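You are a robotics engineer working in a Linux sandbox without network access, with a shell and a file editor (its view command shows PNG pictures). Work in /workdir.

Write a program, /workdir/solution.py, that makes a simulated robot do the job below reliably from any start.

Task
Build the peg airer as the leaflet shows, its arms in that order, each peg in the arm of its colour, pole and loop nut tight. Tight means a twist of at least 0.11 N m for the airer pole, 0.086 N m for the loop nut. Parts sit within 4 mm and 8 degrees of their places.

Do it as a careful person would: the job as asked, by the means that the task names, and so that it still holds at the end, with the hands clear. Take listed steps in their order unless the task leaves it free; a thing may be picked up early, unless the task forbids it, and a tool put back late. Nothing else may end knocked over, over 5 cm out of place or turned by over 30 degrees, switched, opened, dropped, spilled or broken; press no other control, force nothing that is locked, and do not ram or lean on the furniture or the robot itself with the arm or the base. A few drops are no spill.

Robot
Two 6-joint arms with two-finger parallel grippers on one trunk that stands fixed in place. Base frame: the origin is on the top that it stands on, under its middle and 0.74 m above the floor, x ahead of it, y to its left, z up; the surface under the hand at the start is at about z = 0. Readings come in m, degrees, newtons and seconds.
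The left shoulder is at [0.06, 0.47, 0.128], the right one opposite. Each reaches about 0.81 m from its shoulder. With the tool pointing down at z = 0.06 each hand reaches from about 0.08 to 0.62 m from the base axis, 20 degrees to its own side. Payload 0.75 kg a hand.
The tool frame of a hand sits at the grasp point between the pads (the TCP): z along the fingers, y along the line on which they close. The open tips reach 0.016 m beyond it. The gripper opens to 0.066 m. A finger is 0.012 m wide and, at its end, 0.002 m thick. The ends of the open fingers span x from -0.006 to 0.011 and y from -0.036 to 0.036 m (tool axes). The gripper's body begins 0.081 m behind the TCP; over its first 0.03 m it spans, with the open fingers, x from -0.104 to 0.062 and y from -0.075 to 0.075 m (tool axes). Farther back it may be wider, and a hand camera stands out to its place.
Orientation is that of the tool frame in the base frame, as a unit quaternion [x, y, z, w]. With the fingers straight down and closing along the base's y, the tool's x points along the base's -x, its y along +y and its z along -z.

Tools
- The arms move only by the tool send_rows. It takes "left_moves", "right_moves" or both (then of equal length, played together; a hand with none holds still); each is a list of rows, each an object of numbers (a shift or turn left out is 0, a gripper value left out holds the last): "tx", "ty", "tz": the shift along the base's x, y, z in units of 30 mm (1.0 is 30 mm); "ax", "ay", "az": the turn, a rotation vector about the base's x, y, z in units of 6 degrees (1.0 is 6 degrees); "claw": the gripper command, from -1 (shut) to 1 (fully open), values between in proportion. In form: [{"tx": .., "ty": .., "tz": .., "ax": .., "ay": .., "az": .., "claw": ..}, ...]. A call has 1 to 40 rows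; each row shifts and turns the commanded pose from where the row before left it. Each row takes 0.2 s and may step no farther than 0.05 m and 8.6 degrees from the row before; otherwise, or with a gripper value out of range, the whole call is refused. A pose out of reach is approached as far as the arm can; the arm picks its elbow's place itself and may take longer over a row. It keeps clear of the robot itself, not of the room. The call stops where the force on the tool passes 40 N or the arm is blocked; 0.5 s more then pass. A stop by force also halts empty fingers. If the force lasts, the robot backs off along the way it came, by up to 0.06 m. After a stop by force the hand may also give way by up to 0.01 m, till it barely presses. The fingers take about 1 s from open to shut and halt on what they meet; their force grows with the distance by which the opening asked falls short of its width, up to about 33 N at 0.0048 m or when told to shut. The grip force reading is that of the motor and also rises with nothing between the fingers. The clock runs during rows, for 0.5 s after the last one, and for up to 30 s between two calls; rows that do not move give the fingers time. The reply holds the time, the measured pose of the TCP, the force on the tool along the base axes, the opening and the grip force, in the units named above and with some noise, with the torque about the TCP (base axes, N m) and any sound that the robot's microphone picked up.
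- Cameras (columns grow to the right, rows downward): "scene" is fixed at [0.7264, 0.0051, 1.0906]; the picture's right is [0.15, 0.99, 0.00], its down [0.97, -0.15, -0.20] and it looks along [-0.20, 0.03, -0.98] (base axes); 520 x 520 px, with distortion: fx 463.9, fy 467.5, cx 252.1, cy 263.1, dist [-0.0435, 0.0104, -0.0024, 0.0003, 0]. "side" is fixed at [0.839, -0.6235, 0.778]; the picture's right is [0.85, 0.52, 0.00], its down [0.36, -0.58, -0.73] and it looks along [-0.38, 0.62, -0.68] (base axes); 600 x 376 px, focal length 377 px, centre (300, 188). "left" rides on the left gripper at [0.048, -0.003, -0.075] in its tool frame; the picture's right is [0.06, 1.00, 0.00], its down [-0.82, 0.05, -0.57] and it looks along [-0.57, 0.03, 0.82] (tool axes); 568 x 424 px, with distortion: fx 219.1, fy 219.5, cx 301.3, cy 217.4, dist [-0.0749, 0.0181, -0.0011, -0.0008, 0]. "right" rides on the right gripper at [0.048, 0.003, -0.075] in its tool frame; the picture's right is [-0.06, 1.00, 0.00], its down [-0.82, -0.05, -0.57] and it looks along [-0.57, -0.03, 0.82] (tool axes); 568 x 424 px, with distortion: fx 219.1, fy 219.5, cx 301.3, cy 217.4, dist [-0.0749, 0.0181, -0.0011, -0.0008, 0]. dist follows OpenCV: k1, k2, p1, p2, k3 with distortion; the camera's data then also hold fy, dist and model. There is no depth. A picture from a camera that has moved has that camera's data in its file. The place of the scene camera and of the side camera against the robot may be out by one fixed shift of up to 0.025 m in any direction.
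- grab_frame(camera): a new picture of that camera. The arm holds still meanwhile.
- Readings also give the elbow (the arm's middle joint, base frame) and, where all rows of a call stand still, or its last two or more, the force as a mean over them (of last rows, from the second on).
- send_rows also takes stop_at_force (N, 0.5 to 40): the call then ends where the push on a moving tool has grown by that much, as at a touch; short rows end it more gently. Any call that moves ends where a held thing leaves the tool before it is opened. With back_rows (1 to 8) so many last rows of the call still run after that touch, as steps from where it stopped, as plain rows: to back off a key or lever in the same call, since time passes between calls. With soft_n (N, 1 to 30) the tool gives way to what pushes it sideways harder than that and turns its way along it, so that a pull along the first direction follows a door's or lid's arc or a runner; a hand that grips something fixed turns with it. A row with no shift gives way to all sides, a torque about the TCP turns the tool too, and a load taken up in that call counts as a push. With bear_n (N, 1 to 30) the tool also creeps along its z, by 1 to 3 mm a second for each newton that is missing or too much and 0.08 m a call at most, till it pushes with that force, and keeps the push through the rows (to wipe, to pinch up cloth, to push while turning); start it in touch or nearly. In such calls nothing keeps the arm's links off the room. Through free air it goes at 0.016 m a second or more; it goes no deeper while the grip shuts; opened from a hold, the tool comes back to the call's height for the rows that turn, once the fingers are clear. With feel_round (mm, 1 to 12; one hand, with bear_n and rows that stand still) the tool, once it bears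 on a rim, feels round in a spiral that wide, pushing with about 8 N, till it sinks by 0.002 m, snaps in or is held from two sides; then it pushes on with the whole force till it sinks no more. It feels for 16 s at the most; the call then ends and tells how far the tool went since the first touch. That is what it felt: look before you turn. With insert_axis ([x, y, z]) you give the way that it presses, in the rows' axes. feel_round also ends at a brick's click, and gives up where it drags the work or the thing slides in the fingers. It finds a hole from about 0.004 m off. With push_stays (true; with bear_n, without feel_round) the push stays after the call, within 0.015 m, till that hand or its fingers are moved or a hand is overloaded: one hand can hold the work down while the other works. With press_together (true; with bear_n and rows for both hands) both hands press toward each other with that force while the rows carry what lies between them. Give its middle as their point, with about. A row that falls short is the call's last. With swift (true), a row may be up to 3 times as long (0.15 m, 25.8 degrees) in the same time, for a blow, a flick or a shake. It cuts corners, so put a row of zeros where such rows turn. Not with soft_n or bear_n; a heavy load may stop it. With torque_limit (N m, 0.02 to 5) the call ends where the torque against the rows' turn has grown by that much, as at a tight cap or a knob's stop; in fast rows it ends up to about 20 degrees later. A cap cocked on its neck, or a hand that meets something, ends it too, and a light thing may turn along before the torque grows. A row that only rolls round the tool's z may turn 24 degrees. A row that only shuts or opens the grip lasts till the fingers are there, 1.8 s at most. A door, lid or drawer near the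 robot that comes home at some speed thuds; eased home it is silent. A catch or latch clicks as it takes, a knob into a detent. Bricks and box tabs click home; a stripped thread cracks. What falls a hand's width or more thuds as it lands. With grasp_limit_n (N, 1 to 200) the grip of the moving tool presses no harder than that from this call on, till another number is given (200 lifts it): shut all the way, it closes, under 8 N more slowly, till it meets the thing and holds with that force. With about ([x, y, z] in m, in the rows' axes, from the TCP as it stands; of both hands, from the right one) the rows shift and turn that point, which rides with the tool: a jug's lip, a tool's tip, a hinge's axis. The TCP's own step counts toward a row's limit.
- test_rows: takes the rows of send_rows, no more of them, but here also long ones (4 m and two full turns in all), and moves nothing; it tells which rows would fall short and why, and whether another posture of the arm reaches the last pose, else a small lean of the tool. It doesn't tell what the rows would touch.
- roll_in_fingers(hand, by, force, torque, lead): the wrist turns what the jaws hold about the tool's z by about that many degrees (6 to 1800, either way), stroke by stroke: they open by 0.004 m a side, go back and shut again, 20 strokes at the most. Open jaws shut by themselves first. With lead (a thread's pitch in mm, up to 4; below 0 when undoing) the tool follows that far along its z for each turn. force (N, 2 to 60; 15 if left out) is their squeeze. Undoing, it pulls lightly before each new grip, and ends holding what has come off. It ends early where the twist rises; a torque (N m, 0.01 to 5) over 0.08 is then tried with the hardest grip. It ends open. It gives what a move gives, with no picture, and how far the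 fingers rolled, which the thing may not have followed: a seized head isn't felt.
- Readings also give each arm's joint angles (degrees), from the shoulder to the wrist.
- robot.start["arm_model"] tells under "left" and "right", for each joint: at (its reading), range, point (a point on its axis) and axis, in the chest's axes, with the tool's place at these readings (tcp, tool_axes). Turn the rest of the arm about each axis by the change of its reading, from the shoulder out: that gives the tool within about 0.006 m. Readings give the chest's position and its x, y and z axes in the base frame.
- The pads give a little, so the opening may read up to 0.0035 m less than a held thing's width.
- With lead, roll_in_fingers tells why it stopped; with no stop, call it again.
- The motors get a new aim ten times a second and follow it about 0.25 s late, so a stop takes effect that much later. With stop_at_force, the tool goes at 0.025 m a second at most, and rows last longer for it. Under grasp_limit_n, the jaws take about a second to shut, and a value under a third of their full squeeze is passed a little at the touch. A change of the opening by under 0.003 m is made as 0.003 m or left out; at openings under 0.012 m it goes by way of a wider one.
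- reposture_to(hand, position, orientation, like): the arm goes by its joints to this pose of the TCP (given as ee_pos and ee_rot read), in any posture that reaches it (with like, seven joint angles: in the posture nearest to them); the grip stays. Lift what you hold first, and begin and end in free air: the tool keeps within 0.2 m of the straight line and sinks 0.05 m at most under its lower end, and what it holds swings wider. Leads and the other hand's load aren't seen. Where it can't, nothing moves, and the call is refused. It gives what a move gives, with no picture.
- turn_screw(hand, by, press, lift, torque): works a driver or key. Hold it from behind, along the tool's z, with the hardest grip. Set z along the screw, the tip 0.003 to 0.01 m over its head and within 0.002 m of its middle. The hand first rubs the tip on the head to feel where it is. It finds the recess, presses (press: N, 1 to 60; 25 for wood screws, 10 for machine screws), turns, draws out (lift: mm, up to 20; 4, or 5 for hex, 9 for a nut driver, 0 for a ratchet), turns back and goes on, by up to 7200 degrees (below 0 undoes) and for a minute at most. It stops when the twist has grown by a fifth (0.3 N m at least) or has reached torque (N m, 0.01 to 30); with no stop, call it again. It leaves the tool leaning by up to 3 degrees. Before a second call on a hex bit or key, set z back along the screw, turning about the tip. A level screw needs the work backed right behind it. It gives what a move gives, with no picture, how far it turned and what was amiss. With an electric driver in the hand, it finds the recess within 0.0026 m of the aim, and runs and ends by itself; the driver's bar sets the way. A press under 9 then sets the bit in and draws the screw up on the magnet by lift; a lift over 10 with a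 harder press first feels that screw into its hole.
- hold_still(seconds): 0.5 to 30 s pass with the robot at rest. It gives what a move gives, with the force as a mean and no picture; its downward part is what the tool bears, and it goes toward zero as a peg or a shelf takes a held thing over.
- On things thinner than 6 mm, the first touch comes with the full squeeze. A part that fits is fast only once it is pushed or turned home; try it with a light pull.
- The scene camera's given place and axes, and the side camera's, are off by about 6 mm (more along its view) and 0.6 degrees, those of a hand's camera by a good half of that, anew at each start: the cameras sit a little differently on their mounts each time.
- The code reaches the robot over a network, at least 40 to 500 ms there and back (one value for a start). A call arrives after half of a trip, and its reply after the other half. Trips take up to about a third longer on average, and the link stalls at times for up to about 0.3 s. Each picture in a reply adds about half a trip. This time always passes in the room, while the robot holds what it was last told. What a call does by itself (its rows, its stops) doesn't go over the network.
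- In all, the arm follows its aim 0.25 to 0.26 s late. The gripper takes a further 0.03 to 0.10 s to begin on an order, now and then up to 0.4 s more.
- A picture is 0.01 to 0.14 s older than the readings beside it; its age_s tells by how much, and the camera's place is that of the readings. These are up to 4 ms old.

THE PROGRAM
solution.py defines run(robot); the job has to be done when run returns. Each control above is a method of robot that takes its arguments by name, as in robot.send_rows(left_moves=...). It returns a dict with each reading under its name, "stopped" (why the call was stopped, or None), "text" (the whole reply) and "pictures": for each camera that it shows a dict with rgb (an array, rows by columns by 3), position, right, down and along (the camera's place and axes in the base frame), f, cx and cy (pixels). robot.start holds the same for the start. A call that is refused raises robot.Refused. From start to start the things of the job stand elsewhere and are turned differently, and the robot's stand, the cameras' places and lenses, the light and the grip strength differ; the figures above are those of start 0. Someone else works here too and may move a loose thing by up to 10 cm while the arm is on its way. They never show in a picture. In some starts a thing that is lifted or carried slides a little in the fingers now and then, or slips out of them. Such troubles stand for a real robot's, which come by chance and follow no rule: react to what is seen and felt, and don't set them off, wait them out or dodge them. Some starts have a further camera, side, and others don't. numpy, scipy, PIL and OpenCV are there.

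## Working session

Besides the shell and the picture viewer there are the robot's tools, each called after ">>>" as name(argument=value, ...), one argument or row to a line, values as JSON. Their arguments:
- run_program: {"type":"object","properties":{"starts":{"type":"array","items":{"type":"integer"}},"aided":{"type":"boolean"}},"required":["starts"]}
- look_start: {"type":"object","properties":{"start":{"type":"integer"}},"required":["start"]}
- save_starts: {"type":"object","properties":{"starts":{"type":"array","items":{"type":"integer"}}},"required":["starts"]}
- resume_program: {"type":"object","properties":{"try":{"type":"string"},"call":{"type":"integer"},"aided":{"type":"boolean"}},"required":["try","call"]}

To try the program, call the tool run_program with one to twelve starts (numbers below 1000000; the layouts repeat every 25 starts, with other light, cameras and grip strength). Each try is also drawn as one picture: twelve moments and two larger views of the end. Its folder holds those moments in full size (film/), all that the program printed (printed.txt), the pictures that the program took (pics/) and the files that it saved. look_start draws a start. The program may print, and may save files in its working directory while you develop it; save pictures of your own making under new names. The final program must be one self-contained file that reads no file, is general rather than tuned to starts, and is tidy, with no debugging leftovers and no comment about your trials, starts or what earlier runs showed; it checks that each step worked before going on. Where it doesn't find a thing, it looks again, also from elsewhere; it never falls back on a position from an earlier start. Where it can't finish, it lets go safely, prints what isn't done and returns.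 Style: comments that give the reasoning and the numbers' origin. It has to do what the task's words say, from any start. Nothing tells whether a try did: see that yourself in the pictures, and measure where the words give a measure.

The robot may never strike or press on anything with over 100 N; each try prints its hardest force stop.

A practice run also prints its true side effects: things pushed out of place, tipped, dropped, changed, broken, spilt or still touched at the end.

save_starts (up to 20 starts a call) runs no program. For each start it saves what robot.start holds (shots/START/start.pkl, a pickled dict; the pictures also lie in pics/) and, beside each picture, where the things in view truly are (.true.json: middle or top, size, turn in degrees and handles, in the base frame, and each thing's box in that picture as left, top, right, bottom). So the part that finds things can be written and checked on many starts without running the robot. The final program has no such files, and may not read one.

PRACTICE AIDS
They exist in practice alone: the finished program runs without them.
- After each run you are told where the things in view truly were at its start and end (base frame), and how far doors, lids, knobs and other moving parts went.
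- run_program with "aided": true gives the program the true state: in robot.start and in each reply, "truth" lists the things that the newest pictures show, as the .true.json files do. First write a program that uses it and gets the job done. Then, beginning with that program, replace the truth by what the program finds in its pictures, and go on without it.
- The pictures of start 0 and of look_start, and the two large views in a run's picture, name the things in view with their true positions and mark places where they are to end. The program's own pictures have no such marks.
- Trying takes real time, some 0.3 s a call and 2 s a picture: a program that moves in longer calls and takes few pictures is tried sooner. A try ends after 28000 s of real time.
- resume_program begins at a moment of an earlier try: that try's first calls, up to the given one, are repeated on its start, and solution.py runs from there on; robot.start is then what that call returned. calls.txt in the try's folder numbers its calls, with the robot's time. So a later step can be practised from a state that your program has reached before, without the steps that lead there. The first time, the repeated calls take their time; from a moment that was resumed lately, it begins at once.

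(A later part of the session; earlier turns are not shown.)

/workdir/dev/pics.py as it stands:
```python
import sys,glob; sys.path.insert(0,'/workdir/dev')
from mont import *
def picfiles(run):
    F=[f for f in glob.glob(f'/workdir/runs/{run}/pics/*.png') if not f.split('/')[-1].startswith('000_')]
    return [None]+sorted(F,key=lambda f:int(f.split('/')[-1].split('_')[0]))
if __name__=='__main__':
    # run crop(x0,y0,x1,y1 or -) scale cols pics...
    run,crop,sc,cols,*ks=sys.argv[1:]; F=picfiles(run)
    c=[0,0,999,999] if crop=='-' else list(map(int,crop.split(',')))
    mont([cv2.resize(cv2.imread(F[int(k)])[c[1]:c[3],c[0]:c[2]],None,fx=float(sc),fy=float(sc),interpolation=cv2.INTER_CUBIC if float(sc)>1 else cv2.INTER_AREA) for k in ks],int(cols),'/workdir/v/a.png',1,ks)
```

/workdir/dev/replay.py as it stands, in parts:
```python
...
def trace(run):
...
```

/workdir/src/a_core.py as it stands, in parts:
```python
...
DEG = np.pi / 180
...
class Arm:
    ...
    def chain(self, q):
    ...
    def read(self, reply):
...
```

View /workdir/start0/pics/000_scene.png

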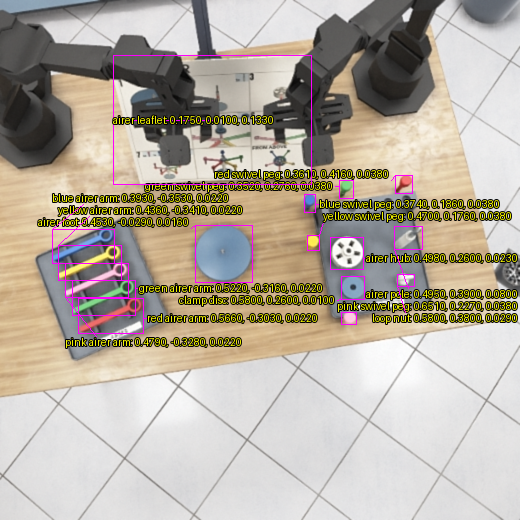

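```bash
cd /workdir && ls runs/030_start118 runs/030_start118/film; cut -c1-170 runs/030_start118/log.txt | head -150
```

```text
runs/030_start118:
calls.txt
film
film.png
log.txt
pics
printed.txt
rec.pkl
solution.py

runs/030_start118/film:
00_0s.png
01_53s.png
02_93s.png
03_196s.png
04_272s.png
05_417s.png
06_588s.png
07_863s.png
08_1014s.png
09_1247s.png
10_1456s.png
11_1805s.png
103 c52 p24 matches 8567 3561 409 3.42
103 c52 p24 leaflet 0.89 15 [ 8.5 72.2 130.1 -114.8 -7.2] ('red', 'yellow', 'green', 'blue', 'pink')
103 c52 p24 spot [369. 41. 0.]
103 c52 p24 drag [-72. 7.1 0. ]
103 c52 p24 plan left 3.94 8 [0.01]
141 c55 p25 refit slate foot 0.93 63 [ 0.78 -0.08 -0.32 -0.01 -0. 0. ] | err [0.7, 0.1, -0.3] tilt 0/0
148 c60 p25 settle 3 [-0.22 -0.27 -0.37]
149 c61 p25 grip slate foot 7.3
160 c69 p26 refit slate foot 0.91 76 [ 5.9 -1.2 -0.2 0. 0. 0. ] | err [1.0, -0.5, -0.2] tilt 0/0
160 c69 p26 drag [-5.2 1.1 0. ]
160 c69 p26 plan left 3.55 0 [0.]
164 c72 p27 refit slate foot 0.93 65 [ 0.2 -0.17 -0.45 0. 0.06 -0. ] | err [1.2, -0.7, -0.6] tilt 0/0
176 c82 p27 settle 8 [-0.1 -0.6 0.02]
178 c83 p27 grip slate foot 7.3
189 c93 p28 refit slate foot 0.9 66 [ 0.3 0.38 -0.17 0. 0. 0. ] | err [0.6, 0.5, -0.2] tilt 0/0
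189 c93 p28 drag [-1.7 -1.8 0. ]
189 c93 p28 mount white pole
189 c93 p28 direct white pole 2.29 0 (0.008, False) 0
197 c96 p29 refit white pole 0.92 58 [ 0.28 0.02 0.01 0. -0.02 -0. ] | err [0.3, -0.1, 0.5] tilt 0/0
206 c103 p29 settle 5 [-0.7 0.2 -1.5]
208 c104 p29 grip white pole 20.8
216 c108 p30 refit white pole 0.82 39 [ 0.3 -0. 0.4 0.2 2.1 -0. ] | err [0.1, -0.1, 8.3] tilt 3/2
216 c108 p30 refit slate foot 0.71 54 [-0.11 -0.7 -0.02 0. 0. 0. ] | err [0.5, -0.2, -0.2] tilt 0/0
220 c112 p30 settle 3 [-0.36 -0.42 0.16]
220 c113 p31 refit white pole 0.8 41 [ 0.2 -0. 0.3 0. 1.5 -0. ] | err [1.0, -0.2, 7.7] tilt 1/0
220 c113 p31 refit slate foot 0.72 56 [ 0.14 -0.15 -0.03 0. 0. 0. ] | err [0.6, -0.4, -0.2] tilt 0/0
223 c115 p31 settle 2 [-0.4 0.1 1.9]
251 c144 p31 seat 29 [-0.2, 0.4, 5.5, 0.0] [-0.2, 1.2, 0.0, 0.0] [-0.6, 1.6, -0.7, 0.0] .. [-0.6, 1.6, -0.7, 0.0] [-0.2, 0.9, -1.0, 1.5] [1.0, -1.0, -1.1, 2.2] [0.9, -1.1
252 c146 p32 refit white pole 0.8 41 [-0.11 0.01 0.13 -0.01 -0.55 0. ] | err [0.7, -0.4, 5.5] tilt 1/0
252 c146 p32 TROUBLE the white pole did not go in
255 c148 p32 mount white pole
258 c150 p33 refit white pole 0.7 41 [-0.16 -0.01 0.1 0.05 -0.4 -0. ] | err [0.2, -0.8, 6.1] tilt 1/1
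258 c150 p33 refit slate foot 0.75 58 [ 1.1 -1.6 -0. 0. 0. 0. ] | err [0.7, -1.0, -0.2] tilt 0/0
259 c151 p33 settle 0 [-0.07 -0.08 -0.17]
259 c152 p34 refit white pole 0.78 40 [ 0.08 0.05 0.09 -0.02 0.05 0. ] | err [0.8, -0.1, 5.5] tilt 0/1
259 c152 p34 refit slate foot 0.75 56 [ 0.16 0.1 -0.03 0. 0. 0. ] | err [0.8, -0.9, -0.3] tilt 0/0
259 c152 p34 settle 0 [-0.31 -0.04 -0.26]
304 c197 p34 seat 45 [-0.5, -0.2, 4.5, 0.0] [-0.2, -0.4, -0.1, 0.0] [-0.7, 0.0, -2.5, 0.0] .. [-0.8, 0.2, -2.5, 0.0] [-0.7, 0.2, -2.5, 1.5] [-0.6, -0.1, -2.8, 2.2] [-0.5,
305 c199 p35 refit white pole 0.76 40 [-0.2 -0.1 0. 0.3 -1.2 -0. ] | err [0.5, -0.1, 2.4] tilt 0/0
312 c204 p36 refit white pole 0.92 58 [-0. 1.5 -0.9 -0.7 -0.2 -0. ] | err [1.5, -0.5, -1.4] tilt 1/0
322 c207 p36 settle 0 [ 0.7 -0. 1.7]
332 c216 p36 stroke 20.8 [-0.9 -1.8 -0.4] [0.06, 0.02, 0.0, 0.06, 0.03, 0.05, 0.06]
339 c220 p36 settle 1 [-0.9 -0.1 1.4]
348 c229 p36 stroke 20.8 [-0.9 -1.6 1. ] [0.02, 0.05, 0.06, 0.05, 0.05, 0.02, 0.05]
354 c232 p36 settle 0 [-0.3 -0.5 1.5]
364 c241 p36 stroke 20.8 [-0.9 -1.7 0.6] [0.04, 0.02, 0.03, 0.04, -0.02, 0.09, 0.04]
369 c244 p36 settle 0 [ 0.2 -0.37 0.29]
377 c252 p36 stroke 20.8 [-0.3 -1.5 -0.8] [-0.02, -0.01, 0.15, 0.18, 0.25, 0.36]
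382 c255 p36 direction 280 1.74
382 c255 p36 mount white hub
382 c255 p36 direct white hub 5.11 5 (0.008, False) 0
392 c258 p37 refit white hub 0.96 111 [ 0.23 0.55 0.1 -0.02 0.02 0.05] | err [1.1, -0.3, -0.1] tilt 0/0
398 c263 p37 settle 3 [-0.3 0.5 -1. ]
399 c264 p37 grip white hub 21.1
407 c268 p38 refit white hub 0.9 74 [ 0.28 -0.02 -0.11 0.11 0.28 0.15] | err [0.5, -0.6, -0.1] tilt 1/0
407 c268 p38 refit white pole 0.39 18 [ 0.1 -1. 0. 0. 0. -0. ] | err [1.2, 1.4, 0.0] tilt 0/0
415 c275 p38 settle 6 [0.23 0.46 0.54]
415 c276 p39 refit white hub 0.91 74 [ 0. -0.01 -0.03 0.04 0.03 0.14] | err [0.5, -0.8, 0.1] tilt 1/1
415 c276 p39 refit white pole 0.58 14 [ 0. -1.1 0. 0. 0. -0. ] | err [1.3, 0.4, 0.0] tilt 0/0
428 c288 p39 settle 12 [-0.3 0.07 0.27]
452 c313 p39 seat 25 [0.3, -0.2, -0.8, 0.0] [0.3, -0.5, -2.3, 0.0] [-0.4, 0.1, -2.8, 0.0] .. [-0.2, -0.3, -3.6, 0.0] [-0.2, 0.2, -31.0, 0.0] [-0.4, -0.0, -49.8, 0.0] [-0.
452 c315 p40 refit white hub 0.94 74 [ 0.2 0. -0.2 -0. -2.1 0.2] | err [0.3, -0.8, -0.2] tilt 1/1
458 c320 p41 refit white hub 0.96 114 [ 0.35 -0.76 0.66 0.24 0.32 -0.95] | err [1.7, -1.5, 0.2] tilt 0/0
458 c320 p41 mount red arm
458 c320 p41 direct red arm 5.46 -22 (0.008, False) 0
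472 c324 p42 refit red arm 0.79 95 [ 0.29 -0.53 0.19 0.2 0.04 0.12] | err [-0.0, -0.0, 0.8] tilt 1/0
477 c328 p42 settle 2 [-0.21 -0.24 -0.58]
478 c329 p42 grip red arm 10.8
491 c334 p43 refit red arm 0.75 72 [ 0.1 0.1 1.7 -0.1 -0.3 0.3] | err [1.2, 0.0, 0.1] tilt 1/1
491 c334 p43 refit white hub 0.95 87 [-0.64 0.28 -0.05 -0.01 -0. 0.44] | err [1.1, -1.2, 0.1] tilt 0/0
493 c336 p43 settle 1 [0.5 0. 1.4]
493 c337 p44 refit red arm 0.75 72 [-0.84 -0.02 0.58 0.1 -0.22 -0.03] | err [0.8, -1.2, -0.8] tilt 0/1
493 c337 p44 refit white hub 0.95 88 [-0.01 0.03 -0.06 -0.01 -0. -0.1 ] | err [1.1, -1.2, 0.1] tilt 0/0
498 c341 p44 settle 4 [ 0.3 -0.3 -1.3]
508 c353 p44 seat 12 [-0.0, -0.2, 0.6, 0.0] [-0.0, -0.0, 0.3, 0.0] [-0.9, -0.5, -5.5, 0.0] .. [-0.4, -0.4, -7.0, 0.0] [-0.1, 0.2, -13.1, 0.0] [0.2, 0.3, -18.8, 0.0] [0.2,
509 c355 p45 refit red arm 0.79 72 [-0.31 -0. 0.85 0.03 -0.32 -0.06] | err [0.3, -1.2, -0.9] tilt 3/2
514 c360 p46 refit red arm 0.89 103 [ 0.1 0.4 -3.7 1.9 0.8 1.1] | err [0.9, -1.3, -1.1] tilt 2/4
514 c360 p46 turn hub 0.28 33
542 c369 p47 hub [np.float64(0.42), np.float64(0.87), np.float64(0.87), np.float64(0.87), np.float64(0.47)] 0.68 | err [-0.3, -0.5, -0.0] tilt 0/1
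542 c369 p47 mount yellow arm
542 c369 p47 direct yellow arm 5.81 -18 (0.008, False) 2
554 c373 p48 refit yellow arm 0.07 103 [ 0.7 -1.5 -0. -0. -0. -0.2] | err [11.1, 27.7, 0.6] tilt 0/0
554 c373 p48 SEARCH yellow arm | err [0.2, -0.4, 1.7] tilt 0/0
578 c383 p52 direct yellow arm 10.56 -22 (0.004, False) 2
589 c386 p53 refit yellow arm 0.87 103 [-0.06 -0.83 0.09 0.11 0.02 -0.07] | err [0.2, -1.2, 1.8] tilt 0/0
595 c390 p53 settle 2 [-0.37 0.28 0.4 ]
596 c391 p53 grip yellow arm 10.8
607 c395 p54 refit yellow arm 0.87 87 [-0.5 0. 3. 0. -1.8 0.1] | err [0.5, 0.4, -0.5] tilt 3/1
607 c395 p54 refit white hub 0.88 76 [ 0.17 0.25 0.01 0. -0. 0.41] | err [-0.1, -0.2, -0.0] tilt 0/1
623 c410 p54 settle 13 [-0.62 0.16 0.31]
623 c411 p55 refit yellow arm 0.9 84 [-0.16 -0.03 0.6 0.1 -0.49 -0.08] | err [0.9, -0.1, -0.4] tilt 1/2
623 c411 p55 refit white hub 0.86 80 [ 0.15 0.12 -0.01 -0. -0. 0.14] | err [0.0, -0.1, -0.0] tilt 0/1
631 c418 p55 settle 7 [-0.1 -0.2 1.2]
646 c435 p55 seat 17 [0.5, -0.3, 1.3, 0.0] [1.0, 0.4, 0.2, 0.0] [1.1, 0.4, -1.3, 0.0] .. [1.5, 0.7, -2.3, 0.0] [1.5, 1.3, -3.4, 1.5] [0.8, 0.1, -8.1, 0.0] [0.1, 0.2, -8.1
647 c437 p56 refit yellow arm 0.47 87 [ 1.6 0.1 -0.1 -0.1 0.1 0.2] | err [0.4, -1.6, 2.5] tilt 2/9
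653 c442 p57 refit yellow arm 0.95 107 [-0.5 0.9 -0.6 2.7 -0.3 0. ] | err [0.1, 0.1, -3.7] tilt 3/9
653 c442 p57 turn hub 0.27 33
680 c451 p58 hub [np.float64(0.42), np.float64(0.78), np.float64(0.78), np.float64(0.78), np.float64(0.4)] 0.2 | err [0.7, -0.3, -0.0] tilt 0/1
680 c451 p58 mount green arm
680 c451 p58 direct green arm 5.54 -18 (0.008, False) 2
692 c455 p59 refit green arm 0.82 103 [ 0.12 0.37 -0.07 0.03 0.01 0.18] | err [0.0, 0.5, 0.3] tilt 0/0
696 c458 p59 settle 1 [ 0.27 -0.15 0.95]
698 c459 p59 grip green arm 10.8
710 c464 p60 refit green arm 0.9 79 [ 1.2 0.1 1.3 -0. -1. -0. ] | err [0.4, -0.6, -0.5] tilt 2/0
710 c464 p60 refit white hub 0.86 66 [ 0.29 -0.11 0. -0. -0. 0.42] | err [1.0, -0.4, -0.0] tilt 0/1
721 c474 p60 settle 9 [-0. 0.5 -1.7]
721 c475 p61 refit green arm 0.79 80 [ 0.5 0.1 1.6 -0. -1.6 0.1] | err [0.4, 0.5, -0.4] tilt 2/1
721 c475 p61 refit white hub 0.87 62 [ 0.03 -0.03 0. -0. -0. 0.21] | err [1.0, -0.4, -0.0] tilt 0/1
728 c481 p61 settle 5 [ 0. -0.4 1.1]
736 c491 p61 seat 10 [-0.2, -0.5, 0.9, 0.0] [-0.7, -0.3, -2.5, 0.0] [-1.7, 0.4, -5.0, 0.0] .. [-0.6, 0.9, -10.2, 0.0] [-0.2, 0.3, -12.8, 0.0] [-0.1, 0.1, -21.8, 0.0] floo
737 c493 p62 refit green arm 0.92 80 [-0.18 -0.04 -0.14 0.02 0.44 -0.1 ] | err [0.5, 0.4, -1.2] tilt 2/3
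743 c498 p63 refit green arm 0.94 107 [-0.5 0.6 -3.3 0.4 0.3 0.7] | err [0.1, -0.7, -0.8] tilt 1/3
743 c498 p63 turn hub 0.25 33
771 c507 p64 hub [np.float64(0.45), np.float64(0.58), np.float64(0.8), np.float64(0.78), np.float64(0.48)] 1.87 | err [0.5, -0.5, -0.0] tilt 0/1
771 c507 p64 mount blue arm
771 c507 p64 direct blue arm 5.18 -18 (0.008, False) 2
782 c511 p65 refit blue arm 0.75 103 [ 0.3 -0.71 -0.01 0.03 0.01 0.1 ] | err [0.6, 0.0, -0.1] tilt 0/0
792 c519 p65 settle 6 [ 0.3 -0.1 -1.2]
793 c520 p65 grip blue arm 10.8
806 c525 p66 refit blue arm 0.82 85 [ 0.3 0.1 0.8 -0.1 -1.8 0.4] | err [0.2, -0.5, -0.7] tilt 3/2
806 c525 p66 refit white hub 0.84 57 [ 0.27 0.01 -0.01 -0. -0. 0.47] | err [0.8, -0.5, -0.0] tilt 0/1
810 c529 p66 settle 3 [0.5 0.1 2.3]
810 c530 p67 refit blue arm 0.79 85 [ 0.1 0. 0.47 0. -0.37 0.03] | err [0.4, -0.5, -0.9] tilt 0/2
810 c530 p67 refit white hub 0.84 59 [ 0.01 -0.07 -0.01 -0. -0. 0.2 ] | err [0.8, -0.6, -0.0] tilt 0/1
810 c530 p67 settle 0 [0.4 0.2 1.7]
820 c541 p67 seat 11 [0.6, -0.3, 4.8, 0.0] [0.0, -0.1, 1.1, 0.0] [0.1, -0.3, -0.3, 0.0] .. [0.5, 0.1, -0.1, 0.0] [-0.9, 0.5, -10.9, 0.0] [0.1, 0.3, -14.8, 0.0] [-0.6, 0.0
820 c543 p68 refit blue arm 0.89 85 [ 0.09 -0.02 0.27 -0.04 -0.16 0.02] | err [0.7, -0.5, -0.2] tilt 2/2
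826 c548 p69 refit blue arm 0.9 103 [-0. 0.6 -2.4 0.2 0.6 -0.2] | err [1.0, -0.8, -0.8] tilt 1/2
826 c548 p69 turn hub 0.24 33
854 c557 p70 hub [np.float64(0.41), np.float64(0.65), np.float64(0.65), np.float64(0.65), np.float64(0.39)] -0.22 | err [0.6, -1.2, -0.1] tilt 0/1
854 c557 p70 mount pink arm
854 c557 p70 direct pink arm 5.21 -18 (0.008, False) 2
865 c561 p71 refit pink arm 0.84 103 [0.07 0.16 0.1 0.09 0.03 0.04] | err [0.0, 0.1, 0.7] tilt 0/0
869 c563 p71 settle 0 [-0.6 0.4 -1.6]
870 c564 p71 grip pink arm 10.8
883 c569 p72 refit pink arm 0.85 79 [1. 0. 2.9 0. 2.7 0.1] | err [1.0, -0.6, -0.6] tilt 2/3
883 c569 p72 refit white hub 0.61 44 [ 0.02 -0.18 -0.02 0. -0. -0.01] | err [0.6, -1.4, -0.1] tilt 0/1
885 c571 p72 settle 1 [-0.5 0.2 -1.7]
885 c572 p73 refit pink arm 0.82 79 [ 0.4 -0.1 1.1 0.1 -0.9 -0.1] | err [0.4, -0.2, -1.3] tilt 1/1
885 c572 p73 refit white hub 0.67 40 [ 0.03 0.03 -0.01 0. -0. 0.24] | err [0.6, -1.4, -0.1] tilt 0/1
886 c573 p73 settle 1 [-0.4 0.5 1.7]
895 c583 p73 seat 10 [0.2, 0.5, 6.8, 0.0] [-0.4, -0.1, -0.3, 0.0] [-0.6, -0.2, -3.5, 0.0] .. [-0.6, -0.1, -3.7, 0.0] [-0.3, 0.1, -12.6, 0.0] [-0.1, 0.4, -20.5, 0.0] floor
896 c585 p74 refit pink arm 0.89 79 [ 0.01 0.05 0.1 0.08 -0.13 0.02] | err [0.2, -0.3, -0.6] tilt 4/2
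901 c590 p75 refit pink arm 0.83 106 [-0.3 0.6 -3.1 0.4 0.8 0.1] | err [0.3, -1.1, -0.8] tilt 1/2
901 c590 p75 mount slate disc
901 c590 p75 direct slate disc 6.28 5 (0.008, False) 0
916 c594 p76 refit slate disc 0.65 46 [-0.03 0.24 0.15 0.01 -0.01 0. ] | err [1.0, 0.0, 1.1] tilt 0/0
928 c605 p76 settle 9 [-0.1 0.4 -1.9]
929 c606 p76 grip slate disc 52.4
938 c610 p77 refit slate disc 0.42 35 [-0.85 -0.01 -0.3 -0.01 0.94 0. ] | err [1.2, -0.9, 0.7] tilt 0/0
```

```bash
cd /workdir && cut -c1-170 runs/030_start118/log.txt | sed -n '150,260p' | grep -v settle; grep -h "released\|stalled" runs/031_*/log.txt | cut -c1-200
```

```text
938 c610 p77 refit slate disc 0.42 35 [-0.85 -0.01 -0.3 -0.01 0.94 0. ] | err [1.2, -0.9, 0.7] tilt 0/0
938 c610 p77 refit white hub 0.64 40 [ 0.14 0.05 -0. -0. 0. 0.59] | err [0.7, -0.3, -0.1] tilt 0/0
954 c626 p78 refit slate disc 0.39 36 [-0.79 0.03 -0.13 0.03 0.67 -0.01] | err [0.6, -0.6, 0.6] tilt 0/0
954 c626 p78 refit white hub 0.68 33 [-0.34 0.04 0. -0. -0. 0.12] | err [0.4, -0.3, -0.1] tilt 0/0
968 c641 p78 seat 15 [0.5, -0.2, -0.1, 0.0] [-0.1, 1.5, -0.5, 0.0] [0.2, 1.4, -2.3, 0.0] .. [1.7, -0.1, -5.5, 0.0] [-0.4, -0.3, -17.7, 0.0] [-0.3, 0.0, -18.6, 1.5] [0.2, 
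969 c643 p79 refit slate disc 0.42 33 [-0.7 0. -0.2 0. 1.3 -0. ] | err [0.1, -0.6, 0.1] tilt 2/3
974 c648 p80 refit slate disc 0.47 46 [ 0.4 -0.1 1.8 0.1 -0. -0. ] | err [-0.6, -0.4, 0.0] tilt 0/1
974 c648 p80 TROUBLE the slate disc is not in its place
974 c648 p80 mount slate disc
974 c648 p80 direct slate disc 6.44 5 (0.008, False) 0
979 c651 p81 refit slate disc 0.59 46 [ 1.7 -0.9 0. -0. 0. 0. ] | err [1.0, -1.3, 0.0] tilt 0/1
987 c657 p81 grip slate disc 51.3
993 c661 p82 refit slate disc 0.5 37 [-1. -0. -0.2 0. 1.5 -0. ] | err [0.2, -2.1, 0.2] tilt 1/0
993 c661 p82 refit white hub 0.64 39 [ 0.06 0.03 0.01 0. -0. 0.03] | err [0.5, -0.2, -0.1] tilt 0/0
999 c667 p83 refit slate disc 0.45 35 [-0.8 -0. 0.1 0.1 1.8 -0. ] | err [-0.1, -2.2, 0.3] tilt 0/1
999 c667 p83 refit white hub 0.65 35 [-0. 0.2 0. 0. -0. -0.11] | err [0.5, -0.0, -0.1] tilt 0/0
1009 c679 p83 seat 12 [-0.5, -0.7, 0.5, 0.0] [-0.5, 0.2, -1.0, 0.0] [-0.5, 0.5, -3.1, 0.0] .. [0.0, -0.4, -4.6, 0.0] [-0.0, -0.3, -17.0, 0.0] [0.1, -0.0, -22.5, 0.0] [0.1
1010 c681 p84 refit slate disc 0.48 35 [-0.4 -0. -0.1 -0. 1.5 0. ] | err [-0.1, -1.7, -0.4] tilt 2/2
1015 c686 p85 refit slate disc 0.51 46 [ 1. -0.7 1.8 0.3 0.3 -0.1] | err [0.5, -1.9, 1.8] tilt 0/0
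1015 c686 p85 mount white nut
1015 c686 p85 direct white nut 7.42 5 (0.008, False) 0
1026 c689 p86 refit white nut 0.91 52 [-0.7 1. 0.1 -0. -0. 0. ] | err [-0.1, 0.6, 0.7] tilt 0/0
1031 c692 p86 grip white nut 24.6
1040 c696 p87 refit white nut 0.63 44 [-0.13 0.05 0.14 0.02 0.26 -0.04] | err [1.3, -1.1, -0.9] tilt 1/0
1040 c696 p87 refit slate disc 0.53 31 [ 0.88 0.36 0.01 -0. 0. -0.01] | err [1.4, -1.6, 1.8] tilt 0/0
1045 c701 p88 refit white nut 0.68 45 [-0.05 0.01 -0.1 0.06 0.55 0.02] | err [1.9, -0.8, -0.2] tilt 0/1
1045 c701 p88 refit slate disc 0.47 29 [ 0.51 0. 0. 0. 0. -0. ] | err [1.4, -1.6, 1.8] tilt 0/0
1052 c709 p88 seat 8 [0.4, -0.2, 5.4, 0.0] [0.6, 0.2, 0.7, 0.0] [0.2, 0.4, -1.1, 0.0] .. [0.4, 0.3, -1.1, 0.0] [-0.7, -0.1, -6.1, 0.0] [-0.7, 0.2, -6.2, 0.0] floor -6.0
1053 c711 p89 refit white nut 0.68 45 [ 0.01 0. -0.29 0.14 0.29 0.06] | err [1.0, -1.1, 0.0] tilt 2/0
1058 c716 p90 refit white nut 0.9 55 [-0.6 -0. 1.1 0.1 -0. -0.8] | err [1.7, -0.6, 1.1] tilt 0/0
1072 c727 p90 stroke 23.2 [-4.9 -2.2 -1.5] [0.09, 0.1, 0.07, 0.04]
1085 c737 p90 stroke 23.2 [-2.3 -3.8 2.7] [0.04, 0.0, 0.09, 0.1]
1096 c746 p90 stroke 23.2 [-2.6 -3.9 0.6] [0.03, 0.08, 0.05, 0.1]
1107 c755 p90 stroke 23.2 [-3.4 -4. -0.8] [0.01, 0.07, 0.05, 0.0]
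1118 c764 p90 stroke 23.2 [-3.4 -4.2 -0.4] [0.04, 0.1, 0.06, 0.04]
1129 c773 p90 stroke 23.2 [-3.1 -4.1 -2.6] [0.0, 0.07, 0.06, 0.04]
1142 c784 p90 stroke 23.2 [-2.9 -4. 0.3] [0.0, 0.02, 0.05, 0.08]
1153 c793 p90 stroke 23.5 [-3.1 -4.1 0.2] [0.05, 0.06, 0.0, 0.05]
1164 c802 p90 stroke 24.6 [-3.3 -4.1 3.1] [0.03, 0.04, 0.01, 0.03]
1177 c812 p90 stroke 23.2 [-3.5 -2.7 -1.4] [0.02, 0.05, 0.05, 0.04]
1187 c821 p90 stroke 23.5 [-4.7 -3.1 -2. ] [0.03, 0.12, 0.1, 0.07]
1199 c831 p90 stroke 23.5 [-4.5 -3. -2.3] [0.1, 0.06, 0.06, 0.08]
1213 c843 p90 stroke 23.8 [-3.4 -1. -2. ] [0.22, 0.19, 0.23, 0.39]
1217 c846 p90 mount red peg
1217 c846 p90 direct red peg 3.38 40 (0.008, False) 0
1229 c849 p91 refit red peg 0.81 48 [ 0.53 0.22 -0.05 -0. 0. -0. ] | err [0.5, 0.1, -0.3] tilt 0/0
1235 c853 p91 grip red peg 24.6
1245 c857 p92 refit red peg 0.65 57 [-1. -0.2 -1.3 0.3 0.9 -0.3] | err [0.1, -0.5, 0.8] tilt 2/1
1245 c857 p92 refit red arm 0.41 58 [ 1.6 -0.5 0. -0. -0. 0.8] | err [0.8, -3.2, -4.9] tilt 2/0
1250 c863 p93 refit red peg 0.6 57 [-0.13 0.06 0.02 0.11 0.23 -0.1 ] | err [0.3, 0.1, 1.5] tilt 0/1
1250 c863 p93 refit red arm 0.34 56 [ 1.9 -0.4 0. -0. -0. 0.6] | err [0.8, -3.2, -4.9] tilt 2/0
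1322 c935 p93 seat 72 [0.3, 0.2, 2.3, 0.0] [-1.1, 1.2, -1.0, 0.0] [-0.6, 0.6, -3.3, 0.0] .. [-0.2, 0.3, -6.9, 0.0] [0.1, -0.2, -13.6, 0.0] [0.2, -0.5, -22.1, 0.0] [-0.1, 
1323 c937 p94 refit red peg 0.55 48 [ 0.32 0.14 -0.36 -0.26 0.08 0.22] | err [0.3, -0.9, 1.1] tilt 4/3
1329 c942 p95 refit red peg 0.58 52 [ 0.5 0.3 1.7 -1.8 2.4 -0. ] | err [1.1, -3.1, -2.4] tilt 3/3
1329 c942 p95 mount yellow peg
1329 c942 p95 direct yellow peg 3.23 16 (0.008, False) 0
1338 c945 p96 refit yellow peg 0.74 60 [ 0.17 -0.18 0.02 0.04 -0.01 -0.02] | err [0.3, -0.2, -0.0] tilt 0/0
1344 c948 p96 grip yellow peg 24.6
1354 c952 p97 refit yellow peg 0.54 52 [-0.57 0.04 -0.63 -0.34 0.99 0.1 ] | err [1.2, -0.6, 0.1] tilt 1/2
1354 c952 p97 refit yellow arm 0.4 65 [-0.9 -0.6 0. 0. -0. 3.5] | err [3.9, -3.2, -2.8] tilt 3/0
1358 c956 p98 refit yellow peg 0.58 52 [ 0.07 0. -0.19 -0.26 -0.42 0.08] | err [0.8, -0.8, 0.7] tilt 1/1
1358 c956 p98 refit yellow arm 0.5 69 [-1.2 -0.5 0. 0. -0. 3.2] | err [-0.7, -2.0, -2.8] tilt 3/0
1396 c994 p98 seat 37 [-0.3, -0.6, 1.3, 0.0] [-0.3, -0.5, 0.2, 0.0] [-0.8, -0.3, -1.9, 0.0] .. [-0.6, -0.6, -5.2, 0.0] [-0.4, 1.1, -29.6, 0.0] [-0.5, 1.1, -49.7, 0.0] [-0
1397 c996 p99 refit yellow peg 0.54 41 [ 0.1 -0.1 0.4 0.2 -1.3 -0.1] | err [0.7, -1.1, -0.0] tilt 4/5
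1402 c1001 p100 refit yellow peg 0.57 44 [ 0.1 -0.2 0.8 0. 1.1 -0. ] | err [1.1, -2.7, -3.2] tilt 1/5
1402 c1001 p100 mount green peg
1402 c1001 p100 direct green peg 3.55 16 (0.008, False) 0
1410 c1004 p101 refit green peg 0.8 61 [ 0.69 -0.6 -0. -0.1 0.01 -0.08] | err [1.2, -0.9, -1.1] tilt 0/0
1423 c1015 p101 grip green peg 24.3
1432 c1019 p102 refit green peg 0.6 50 [-0.6 0. -0.3 0. 1.1 -0. ] | err [1.7, -1.2, -0.9] tilt 1/1
1432 c1019 p102 refit green arm 0.62 71 [ 1.3 -1.4 0. 0. 0. 2.7] | err [0.5, -0.7, -3.0] tilt 1/0
1436 c1023 p103 refit green peg 0.68 48 [-0.3 -0.18 0.26 0.35 -0.87 -0.1 ] | err [1.5, -1.5, -0.6] tilt 1/0
1436 c1023 p103 refit green arm 0.56 73 [ 0.25 -0.05 0.01 0. 0.01 0.06] | err [0.7, -0.8, -3.0] tilt 1/0
1471 c1059 p103 seat 35 [0.0, -0.1, 3.0, 0.0] [0.1, -0.3, 1.2, 0.0] [0.2, 0.2, -1.0, 0.0] .. [0.1, -0.1, -2.9, 0.0] [-0.0, -0.3, -17.2, 0.0] [-0.2, 0.8, -29.0, 0.0] [-0.1
1472 c1061 p104 refit green peg 0.56 38 [-0.02 -0.03 -0.02 0.22 0.08 -0.06] | err [1.6, -1.2, -0.8] tilt 5/6
1477 c1066 p105 refit green peg 0.44 45 [-0.1 -0.4 1. 2.5 -0.5 0. ] | err [4.3, 0.5, -5.0] tilt 0/6
1477 c1066 p105 TROUBLE the green peg is not in its place
1477 c1066 p105 mount green peg
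1477 c1066 p105 direct green peg 4.3 8 (0.008, False) 0
1484 c1069 p106 refit green peg 0.53 40 [-0.2 -3.5 0. -0. -0. -0. ] | err [4.1, -3.0, -5.0] tilt 0/6
1083 c657 p65 stalled peg [0.244, 0.04, 0.138] 3 bar 0.131 [0.113, 0.148] 1 178.0 hub [0.391, 0.065, 0.129] 1 foot [0.391, 0.065, 0.016] 0 True F [-4.9, 14.6, -7.5]
1111 c681 p75 released peg [0.404, -0.092, 0.01] 84 bar 0.131 [0.113, 0.148] 1 178.0 hub [0.391, 0.065, 0.129] 1 foot [0.391, 0.065, 0.016] 0 True F [2.8, -6.36, 4.44]
1190 c739 p79 stalled peg [0.373, -0.084, 0.132] 4 bar 0.131 [0.113, 0.148] 1 -111.0 hub [0.391, 0.065, 0.129] 1 foot [0.391, 0.065, 0.016] 0 True F [0.5, -0.3, 1.7]
1209 c755 p85 released peg [0.445, -0.07, 0.009] 82 bar 0.13 [0.113, 0.148] 1 -112.0 hub [0.391, 0.065, 0.129] 1 foot [0.391, 0.065, 0.016] 0 True F [0.14, 0.21, 0.51]
1257 c737 p77 stalled peg [0.236, 0.02, 0.134] 3 bar 0.131 [0.114, 0.148] 1 -169.0 hub [0.386, 0.048, 0.129] 1 foot [0.386, 0.048, 0.016] 0 True F [2.7, -4.1, -0.6]
1293 c769 p91 released peg [0.238, 0.014, 0.121] 5 bar 0.13 [0.113, 0.148] 1 -166.0 hub [0.385, 0.049, 0.129] 2 foot [0.385, 0.049, 0.016] 0 True F [-8.14, 21.55, -11.26]
1384 c830 p95 stalled peg [0.375, -0.1, 0.13] 5 bar 0.13 [0.113, 0.148] 1 -93.0 hub [0.385, 0.049, 0.129] 2 foot [0.385, 0.049, 0.016] 0 True F [11.2, -22.1, 6.6]
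1205 c762 p70 stalled peg [0.237, 0.021, 0.136] 4 bar 0.131 [0.114, 0.148] 1 -170.0 hub [0.388, 0.047, 0.129] 2 foot [0.388, 0.047, 0.016] 0 True F [-2.9, 5.9, -6.8]
1240 c796 p85 released peg [0.239, 0.019, 0.122] 6 bar 0.13 [0.113, 0.148] 1 -169.0 hub [0.388, 0.047, 0.129] 2 foot [0.388, 0.047, 0.016] 0 True F [-7.8, 19.94, -10.63]
1301 c840 p89 stalled peg [0.37, -0.103, 0.131] 1 bar 0.131 [0.114, 0.148] 1 -97.0 hub [0.388, 0.047, 0.129] 2 foot [0.388, 0.047, 0.016] 0 True F [-2.3, 3.6, -0.3]
1386 c915 p105 stalled peg [0.376, -0.112, 0.134] 24 bar 0.131 [0.114, 0.148] 1 -101.0 hub [0.376, 0.02, 0.129] 1 foot [0.376, 0.02, 0.016] 0 True F [-3.1, 2.9, -1.5]
904 c625 p66 stalled peg [0.226, 0.012, 0.136] 4 bar 0.131 [0.114, 0.148] 1 -151.0 hub [0.374, 0.035, 0.129] 1 foot [0.375, 0.034, 0.016] 0 True F [-1.1, 4.2, -6.2]
926 c651 p77 released peg [0.329, -0.042, 0.009] 83 bar 0.131 [0.114, 0.148] 1 -151.0 hub [0.374, 0.035, 0.129] 1 foot [0.375, 0.034, 0.016] 0 True F [-7.87, 19.28, -10.04]
982 c696 p81 stalled peg [0.355, -0.111, 0.135] 4 bar 0.131 [0.114, 0.148] 1 -80.0 hub [0.374, 0.035, 0.129] 1 foot [0.375, 0.034, 0.016] 0 True F [-0.3, 0.4, -0.1]
997 c712 p87 released peg [0.368, -0.068, 0.01] 83 bar 0.131 [0.114, 0.148] 1 -80.0 hub [0.374, 0.035, 0.129] 1 foot [0.375, 0.034, 0.016] 0 True F [-9.36, 17.18, -7.11]
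```

View /workdir/runs/030_start118/film.png

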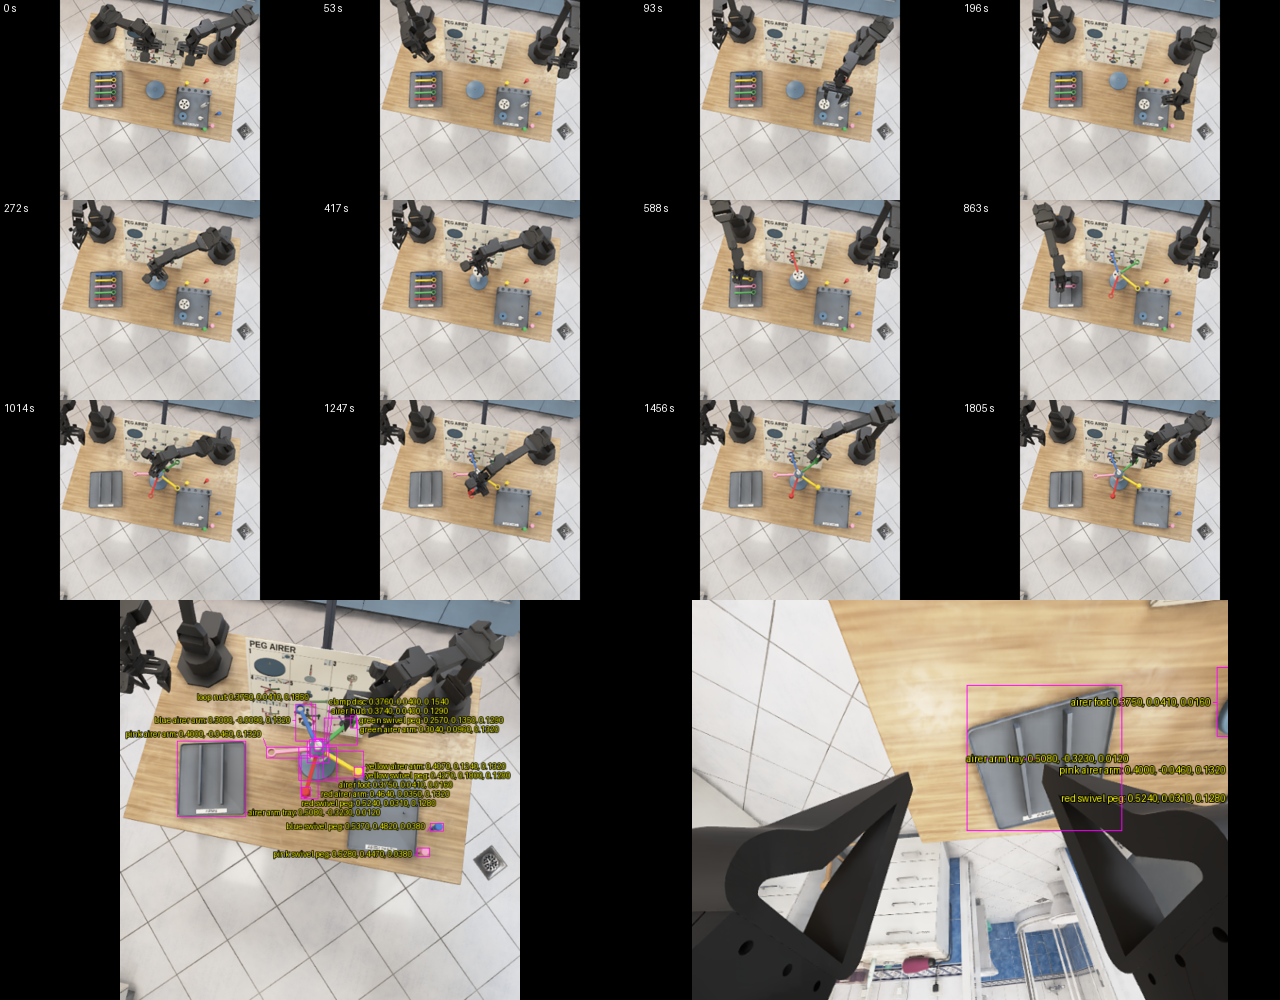

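```bash
cd /workdir && grep -h " push " runs/031_start110/log.txt | cut -c1-230 | sed 's/hub.*foot/foot/' | head -18; cat > /tmp/k.py <<'E'
exec(open('/workdir/dev/replay.py').read())
for run,i,j in (('031_start110',762,790),('031_start107',737,763),('031_start110',840,866)):
    O=trace(run); a=Arm(None,'left',O[i-1]['r']); rows=[]
    for o in O[i:j]:
        if o['n']!='send_rows' or o['aim'] is None: continue
        T,piv,ax=a.chain(o['q']); J=np.r_[np.cross(ax,T[:3,3]-piv).T,ax.T]
        W=np.r_[o['r']['left_ft_force'],o['r']['left_moment']]
        rows.append((J.T@W,(o['aim']-o['q'])*DEG))
    t,d=map(np.array,zip(*rows))
    print(run,o['q'].round(),'K',[round(-np.polyfit(d[:,k],t[:,k],1)[0],1) for k in range(6)],'range',(np.ptp(d,axis=0)/DEG).round(1))
E
python3 /tmp/k.py
```

```text
1207 c764 p71 push 0.48 [ 0.7 -1.2 -0.3] [-0.02 0.35 0.01 -0.01 0.32 -0.01] peg [0.238, 0.02, 0.136] 4 bar 0.131 [0.114, 0.148] 1 -170.0 foot [0.388, 0.047, 0.016] 0 True F [3.62, -9.66, 2.57]
1209 c766 p72 push 0.48 [ 0.66 -0.73 -0.3 ] [-0.05 0.49 0.42 -0.02 0.05 -0.02] peg [0.238, 0.02, 0.136] 4 bar 0.131 [0.114, 0.148] 1 -170.0 foot [0.388, 0.047, 0.016] 0 True F [2.64, -5.79, 1.82]
1211 c768 p73 push 0.48 [ 0.4 -0.2 -1. ] [-0.07 0.69 0.56 -0.03 -0.09 -0.02] peg [0.238, 0.021, 0.135] 4 bar 0.131 [0.114, 0.148] 1 -170.0 foot [0.388, 0.047, 0.016] 0 True F [-0.45, 1.73, -0.91]
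1213 c770 p74 push 0.48 [ 0.6 -0.4 -1. ] [-0.1 1. 0.7 -0. -0.1 -0. ] peg [0.238, 0.02, 0.135] 4 bar 0.131 [0.114, 0.148] 1 -170.0 foot [0.388, 0.047, 0.016] 0 True F [1.69, -3.16, 3.76]
1215 c772 p75 push 0.48 [ 0.4 -0.1 -2.3] [-0.1 1.3 0.6 -0. 0. -0.1] peg [0.237, 0.021, 0.134] 4 bar 0.131 [0.114, 0.148] 1 -170.0 foot [0.388, 0.047, 0.016] 0 True F [1.48, -3.31, 3.75]
1216 c774 p76 push 0.48 [ 0.4 0.1 -3.2] [-0.2 1.6 0.5 -0. 0.1 -0.1] peg [0.237, 0.021, 0.133] 4 bar 0.131 [0.114, 0.148] 1 -170.0 foot [0.388, 0.047, 0.016] 0 True F [0.75, -1.04, 3.31]
1218 c776 p77 push 0.48 [ 0.4 0. -5.4] [-0.2 1.8 0.5 -0. 0.1 -0.1] peg [0.237, 0.021, 0.131] 5 bar 0.13 [0.112, 0.148] 1 -170.0 foot [0.388, 0.047, 0.016] 0 True F [-0.33, 2.55, 2.85]
1220 c778 p78 push 0.48 [ 1.1 0.3 -6.5] [-0.2 2. 0.5 -0.2 0.1 -0.2] peg [0.238, 0.021, 0.129] 5 bar 0.13 [0.112, 0.148] 2 -170.0 foot [0.388, 0.047, 0.016] 0 True F [1.29, 0.79, 5.91]
1222 c780 p79 push 0.48 [ 1. 0.6 -7.6] [-0.3 2.2 0.6 -0.2 -0. -0.3] peg [0.238, 0.022, 0.128] 5 bar 0.13 [0.111, 0.148] 2 -170.0 foot [0.388, 0.047, 0.016] 0 True F [-3.33, 11.8, 2.86]
1224 c782 p80 push 0.48 [ 1. 0.6 -8.1] [-0.4 2.5 0.6 -0.3 -0. -0.3] peg [0.238, 0.022, 0.128] 5 bar 0.129 [0.111, 0.148] 2 -170.0 foot [0.388, 0.047, 0.016] 0 True F [-1.98, 7.55, 7.4]
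1226 c784 p81 push 0.48 [ 1.5 -0.5 -10. ] [-0.5 2.2 1.4 -0.3 -0.6 -0.4] peg [0.239, 0.021, 0.126] 5 bar 0.129 [0.11, 0.148] 2 -170.0 foot [0.388, 0.047, 0.016] 0 True F [-4.5, 13.91, 6.29]
1228 c786 p82 push 0.48 [ 0.2 -1.3 -11.8] [-0.4 2.3 1.5 -0.3 -0.4 -0.4] peg [0.237, 0.02, 0.124] 5 bar 0.129 [0.109, 0.149] 3 -169.0 foot [0.388, 0.047, 0.017] 1 True F [1.17, -0.1, 13.19]
1230 c788 p83 push 0.48 [ -1.1 -1.3 -15. ] [-0.3 2.5 1.3 -0.3 -0.1 -0.2] peg [0.236, 0.02, 0.121] 6 bar 0.128 [0.108, 0.149] 3 -169.0 foot [0.387, 0.047, 0.017] 1 True F [2.17, -3.68, 14.41]
1232 c790 p84 push 0.48 [ -1.5 -1.3 -18.2] [-0.1 2.3 1.5 -0.2 -0.3 -0.1] peg [0.235, 0.02, 0.118] 6 bar 0.128 [0.107, 0.149] 4 -169.0 foot [0.387, 0.047, 0.018] 1 True F [0.29, 1.0, 12.95]
1303 c842 p90 push 0.65 [ 0.2 -0.22 -0.07] [-0. 0.49 -0.01 -0.01 0.1 -0. ] peg [0.37, -0.103, 0.131] 1 bar 0.131 [0.113, 0.148] 1 -97.0 foot [0.388, 0.047, 0.016] 0 True F [1.77, -2.13, 5.14]
1304 c844 p91 push 0.65 [ 0.2 -0.3 -1.1] [-0.01 0.9 -0.01 -0.01 0.17 -0.01] peg [0.371, -0.103, 0.13] 1 bar 0.13 [0.112, 0.148] 1 -97.0 foot [0.388, 0.047, 0.016] 0 True F [0.3, 0.42, 5.37]
1306 c846 p92 push 0.65 [ 0.9 -0.6 -2. ] [-0.1 1.2 0.1 0. 0.3 -0. ] peg [0.371, -0.103, 0.129] 1 bar 0.13 [0.112, 0.148] 2 -96.0 foot [0.388, 0.047, 0.016] 0 True F [-1.06, 1.97, 8.08]
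1308 c848 p93 push 0.65 [ 1.5 -0.8 -2.9] [-0.1 1.5 0.3 -0.1 0.5 0. ] peg [0.372, -0.104, 0.128] 1 bar 0.129 [0.111, 0.148] 2 -96.0 foot [0.388, 0.047, 0.016] 0 True F [-1.85, 4.89, 9.24]
031_start110 [-68.  32.  57.  -2.  97. -64.] K [np.float64(-5.9), np.float64(123.6), np.float64(51.4), np.float64(28.2), np.float64(204.2), np.float64(-1.5)] range [0.5 2.2 1.5 0.3 0.9 0.4]
031_start107 [-69.  32.  57.   1.  95. -68.] K [np.float64(255.4), np.float64(98.9), np.float64(331.1), np.float64(78.0), np.float64(41.5), np.float64(-2.0)] range [0.4 1.9 1.7 0.5 0.7 0.3]
031_start110 [-61.  34.  64.  -3.  41.   4.] K [np.float64(181.2), np.float64(269.9), np.float64(434.9), np.float64(-19.1), np.float64(238.2), np.float64(26.6)] range [1.  3.4 2.  0.4 1.4 0.9]
```

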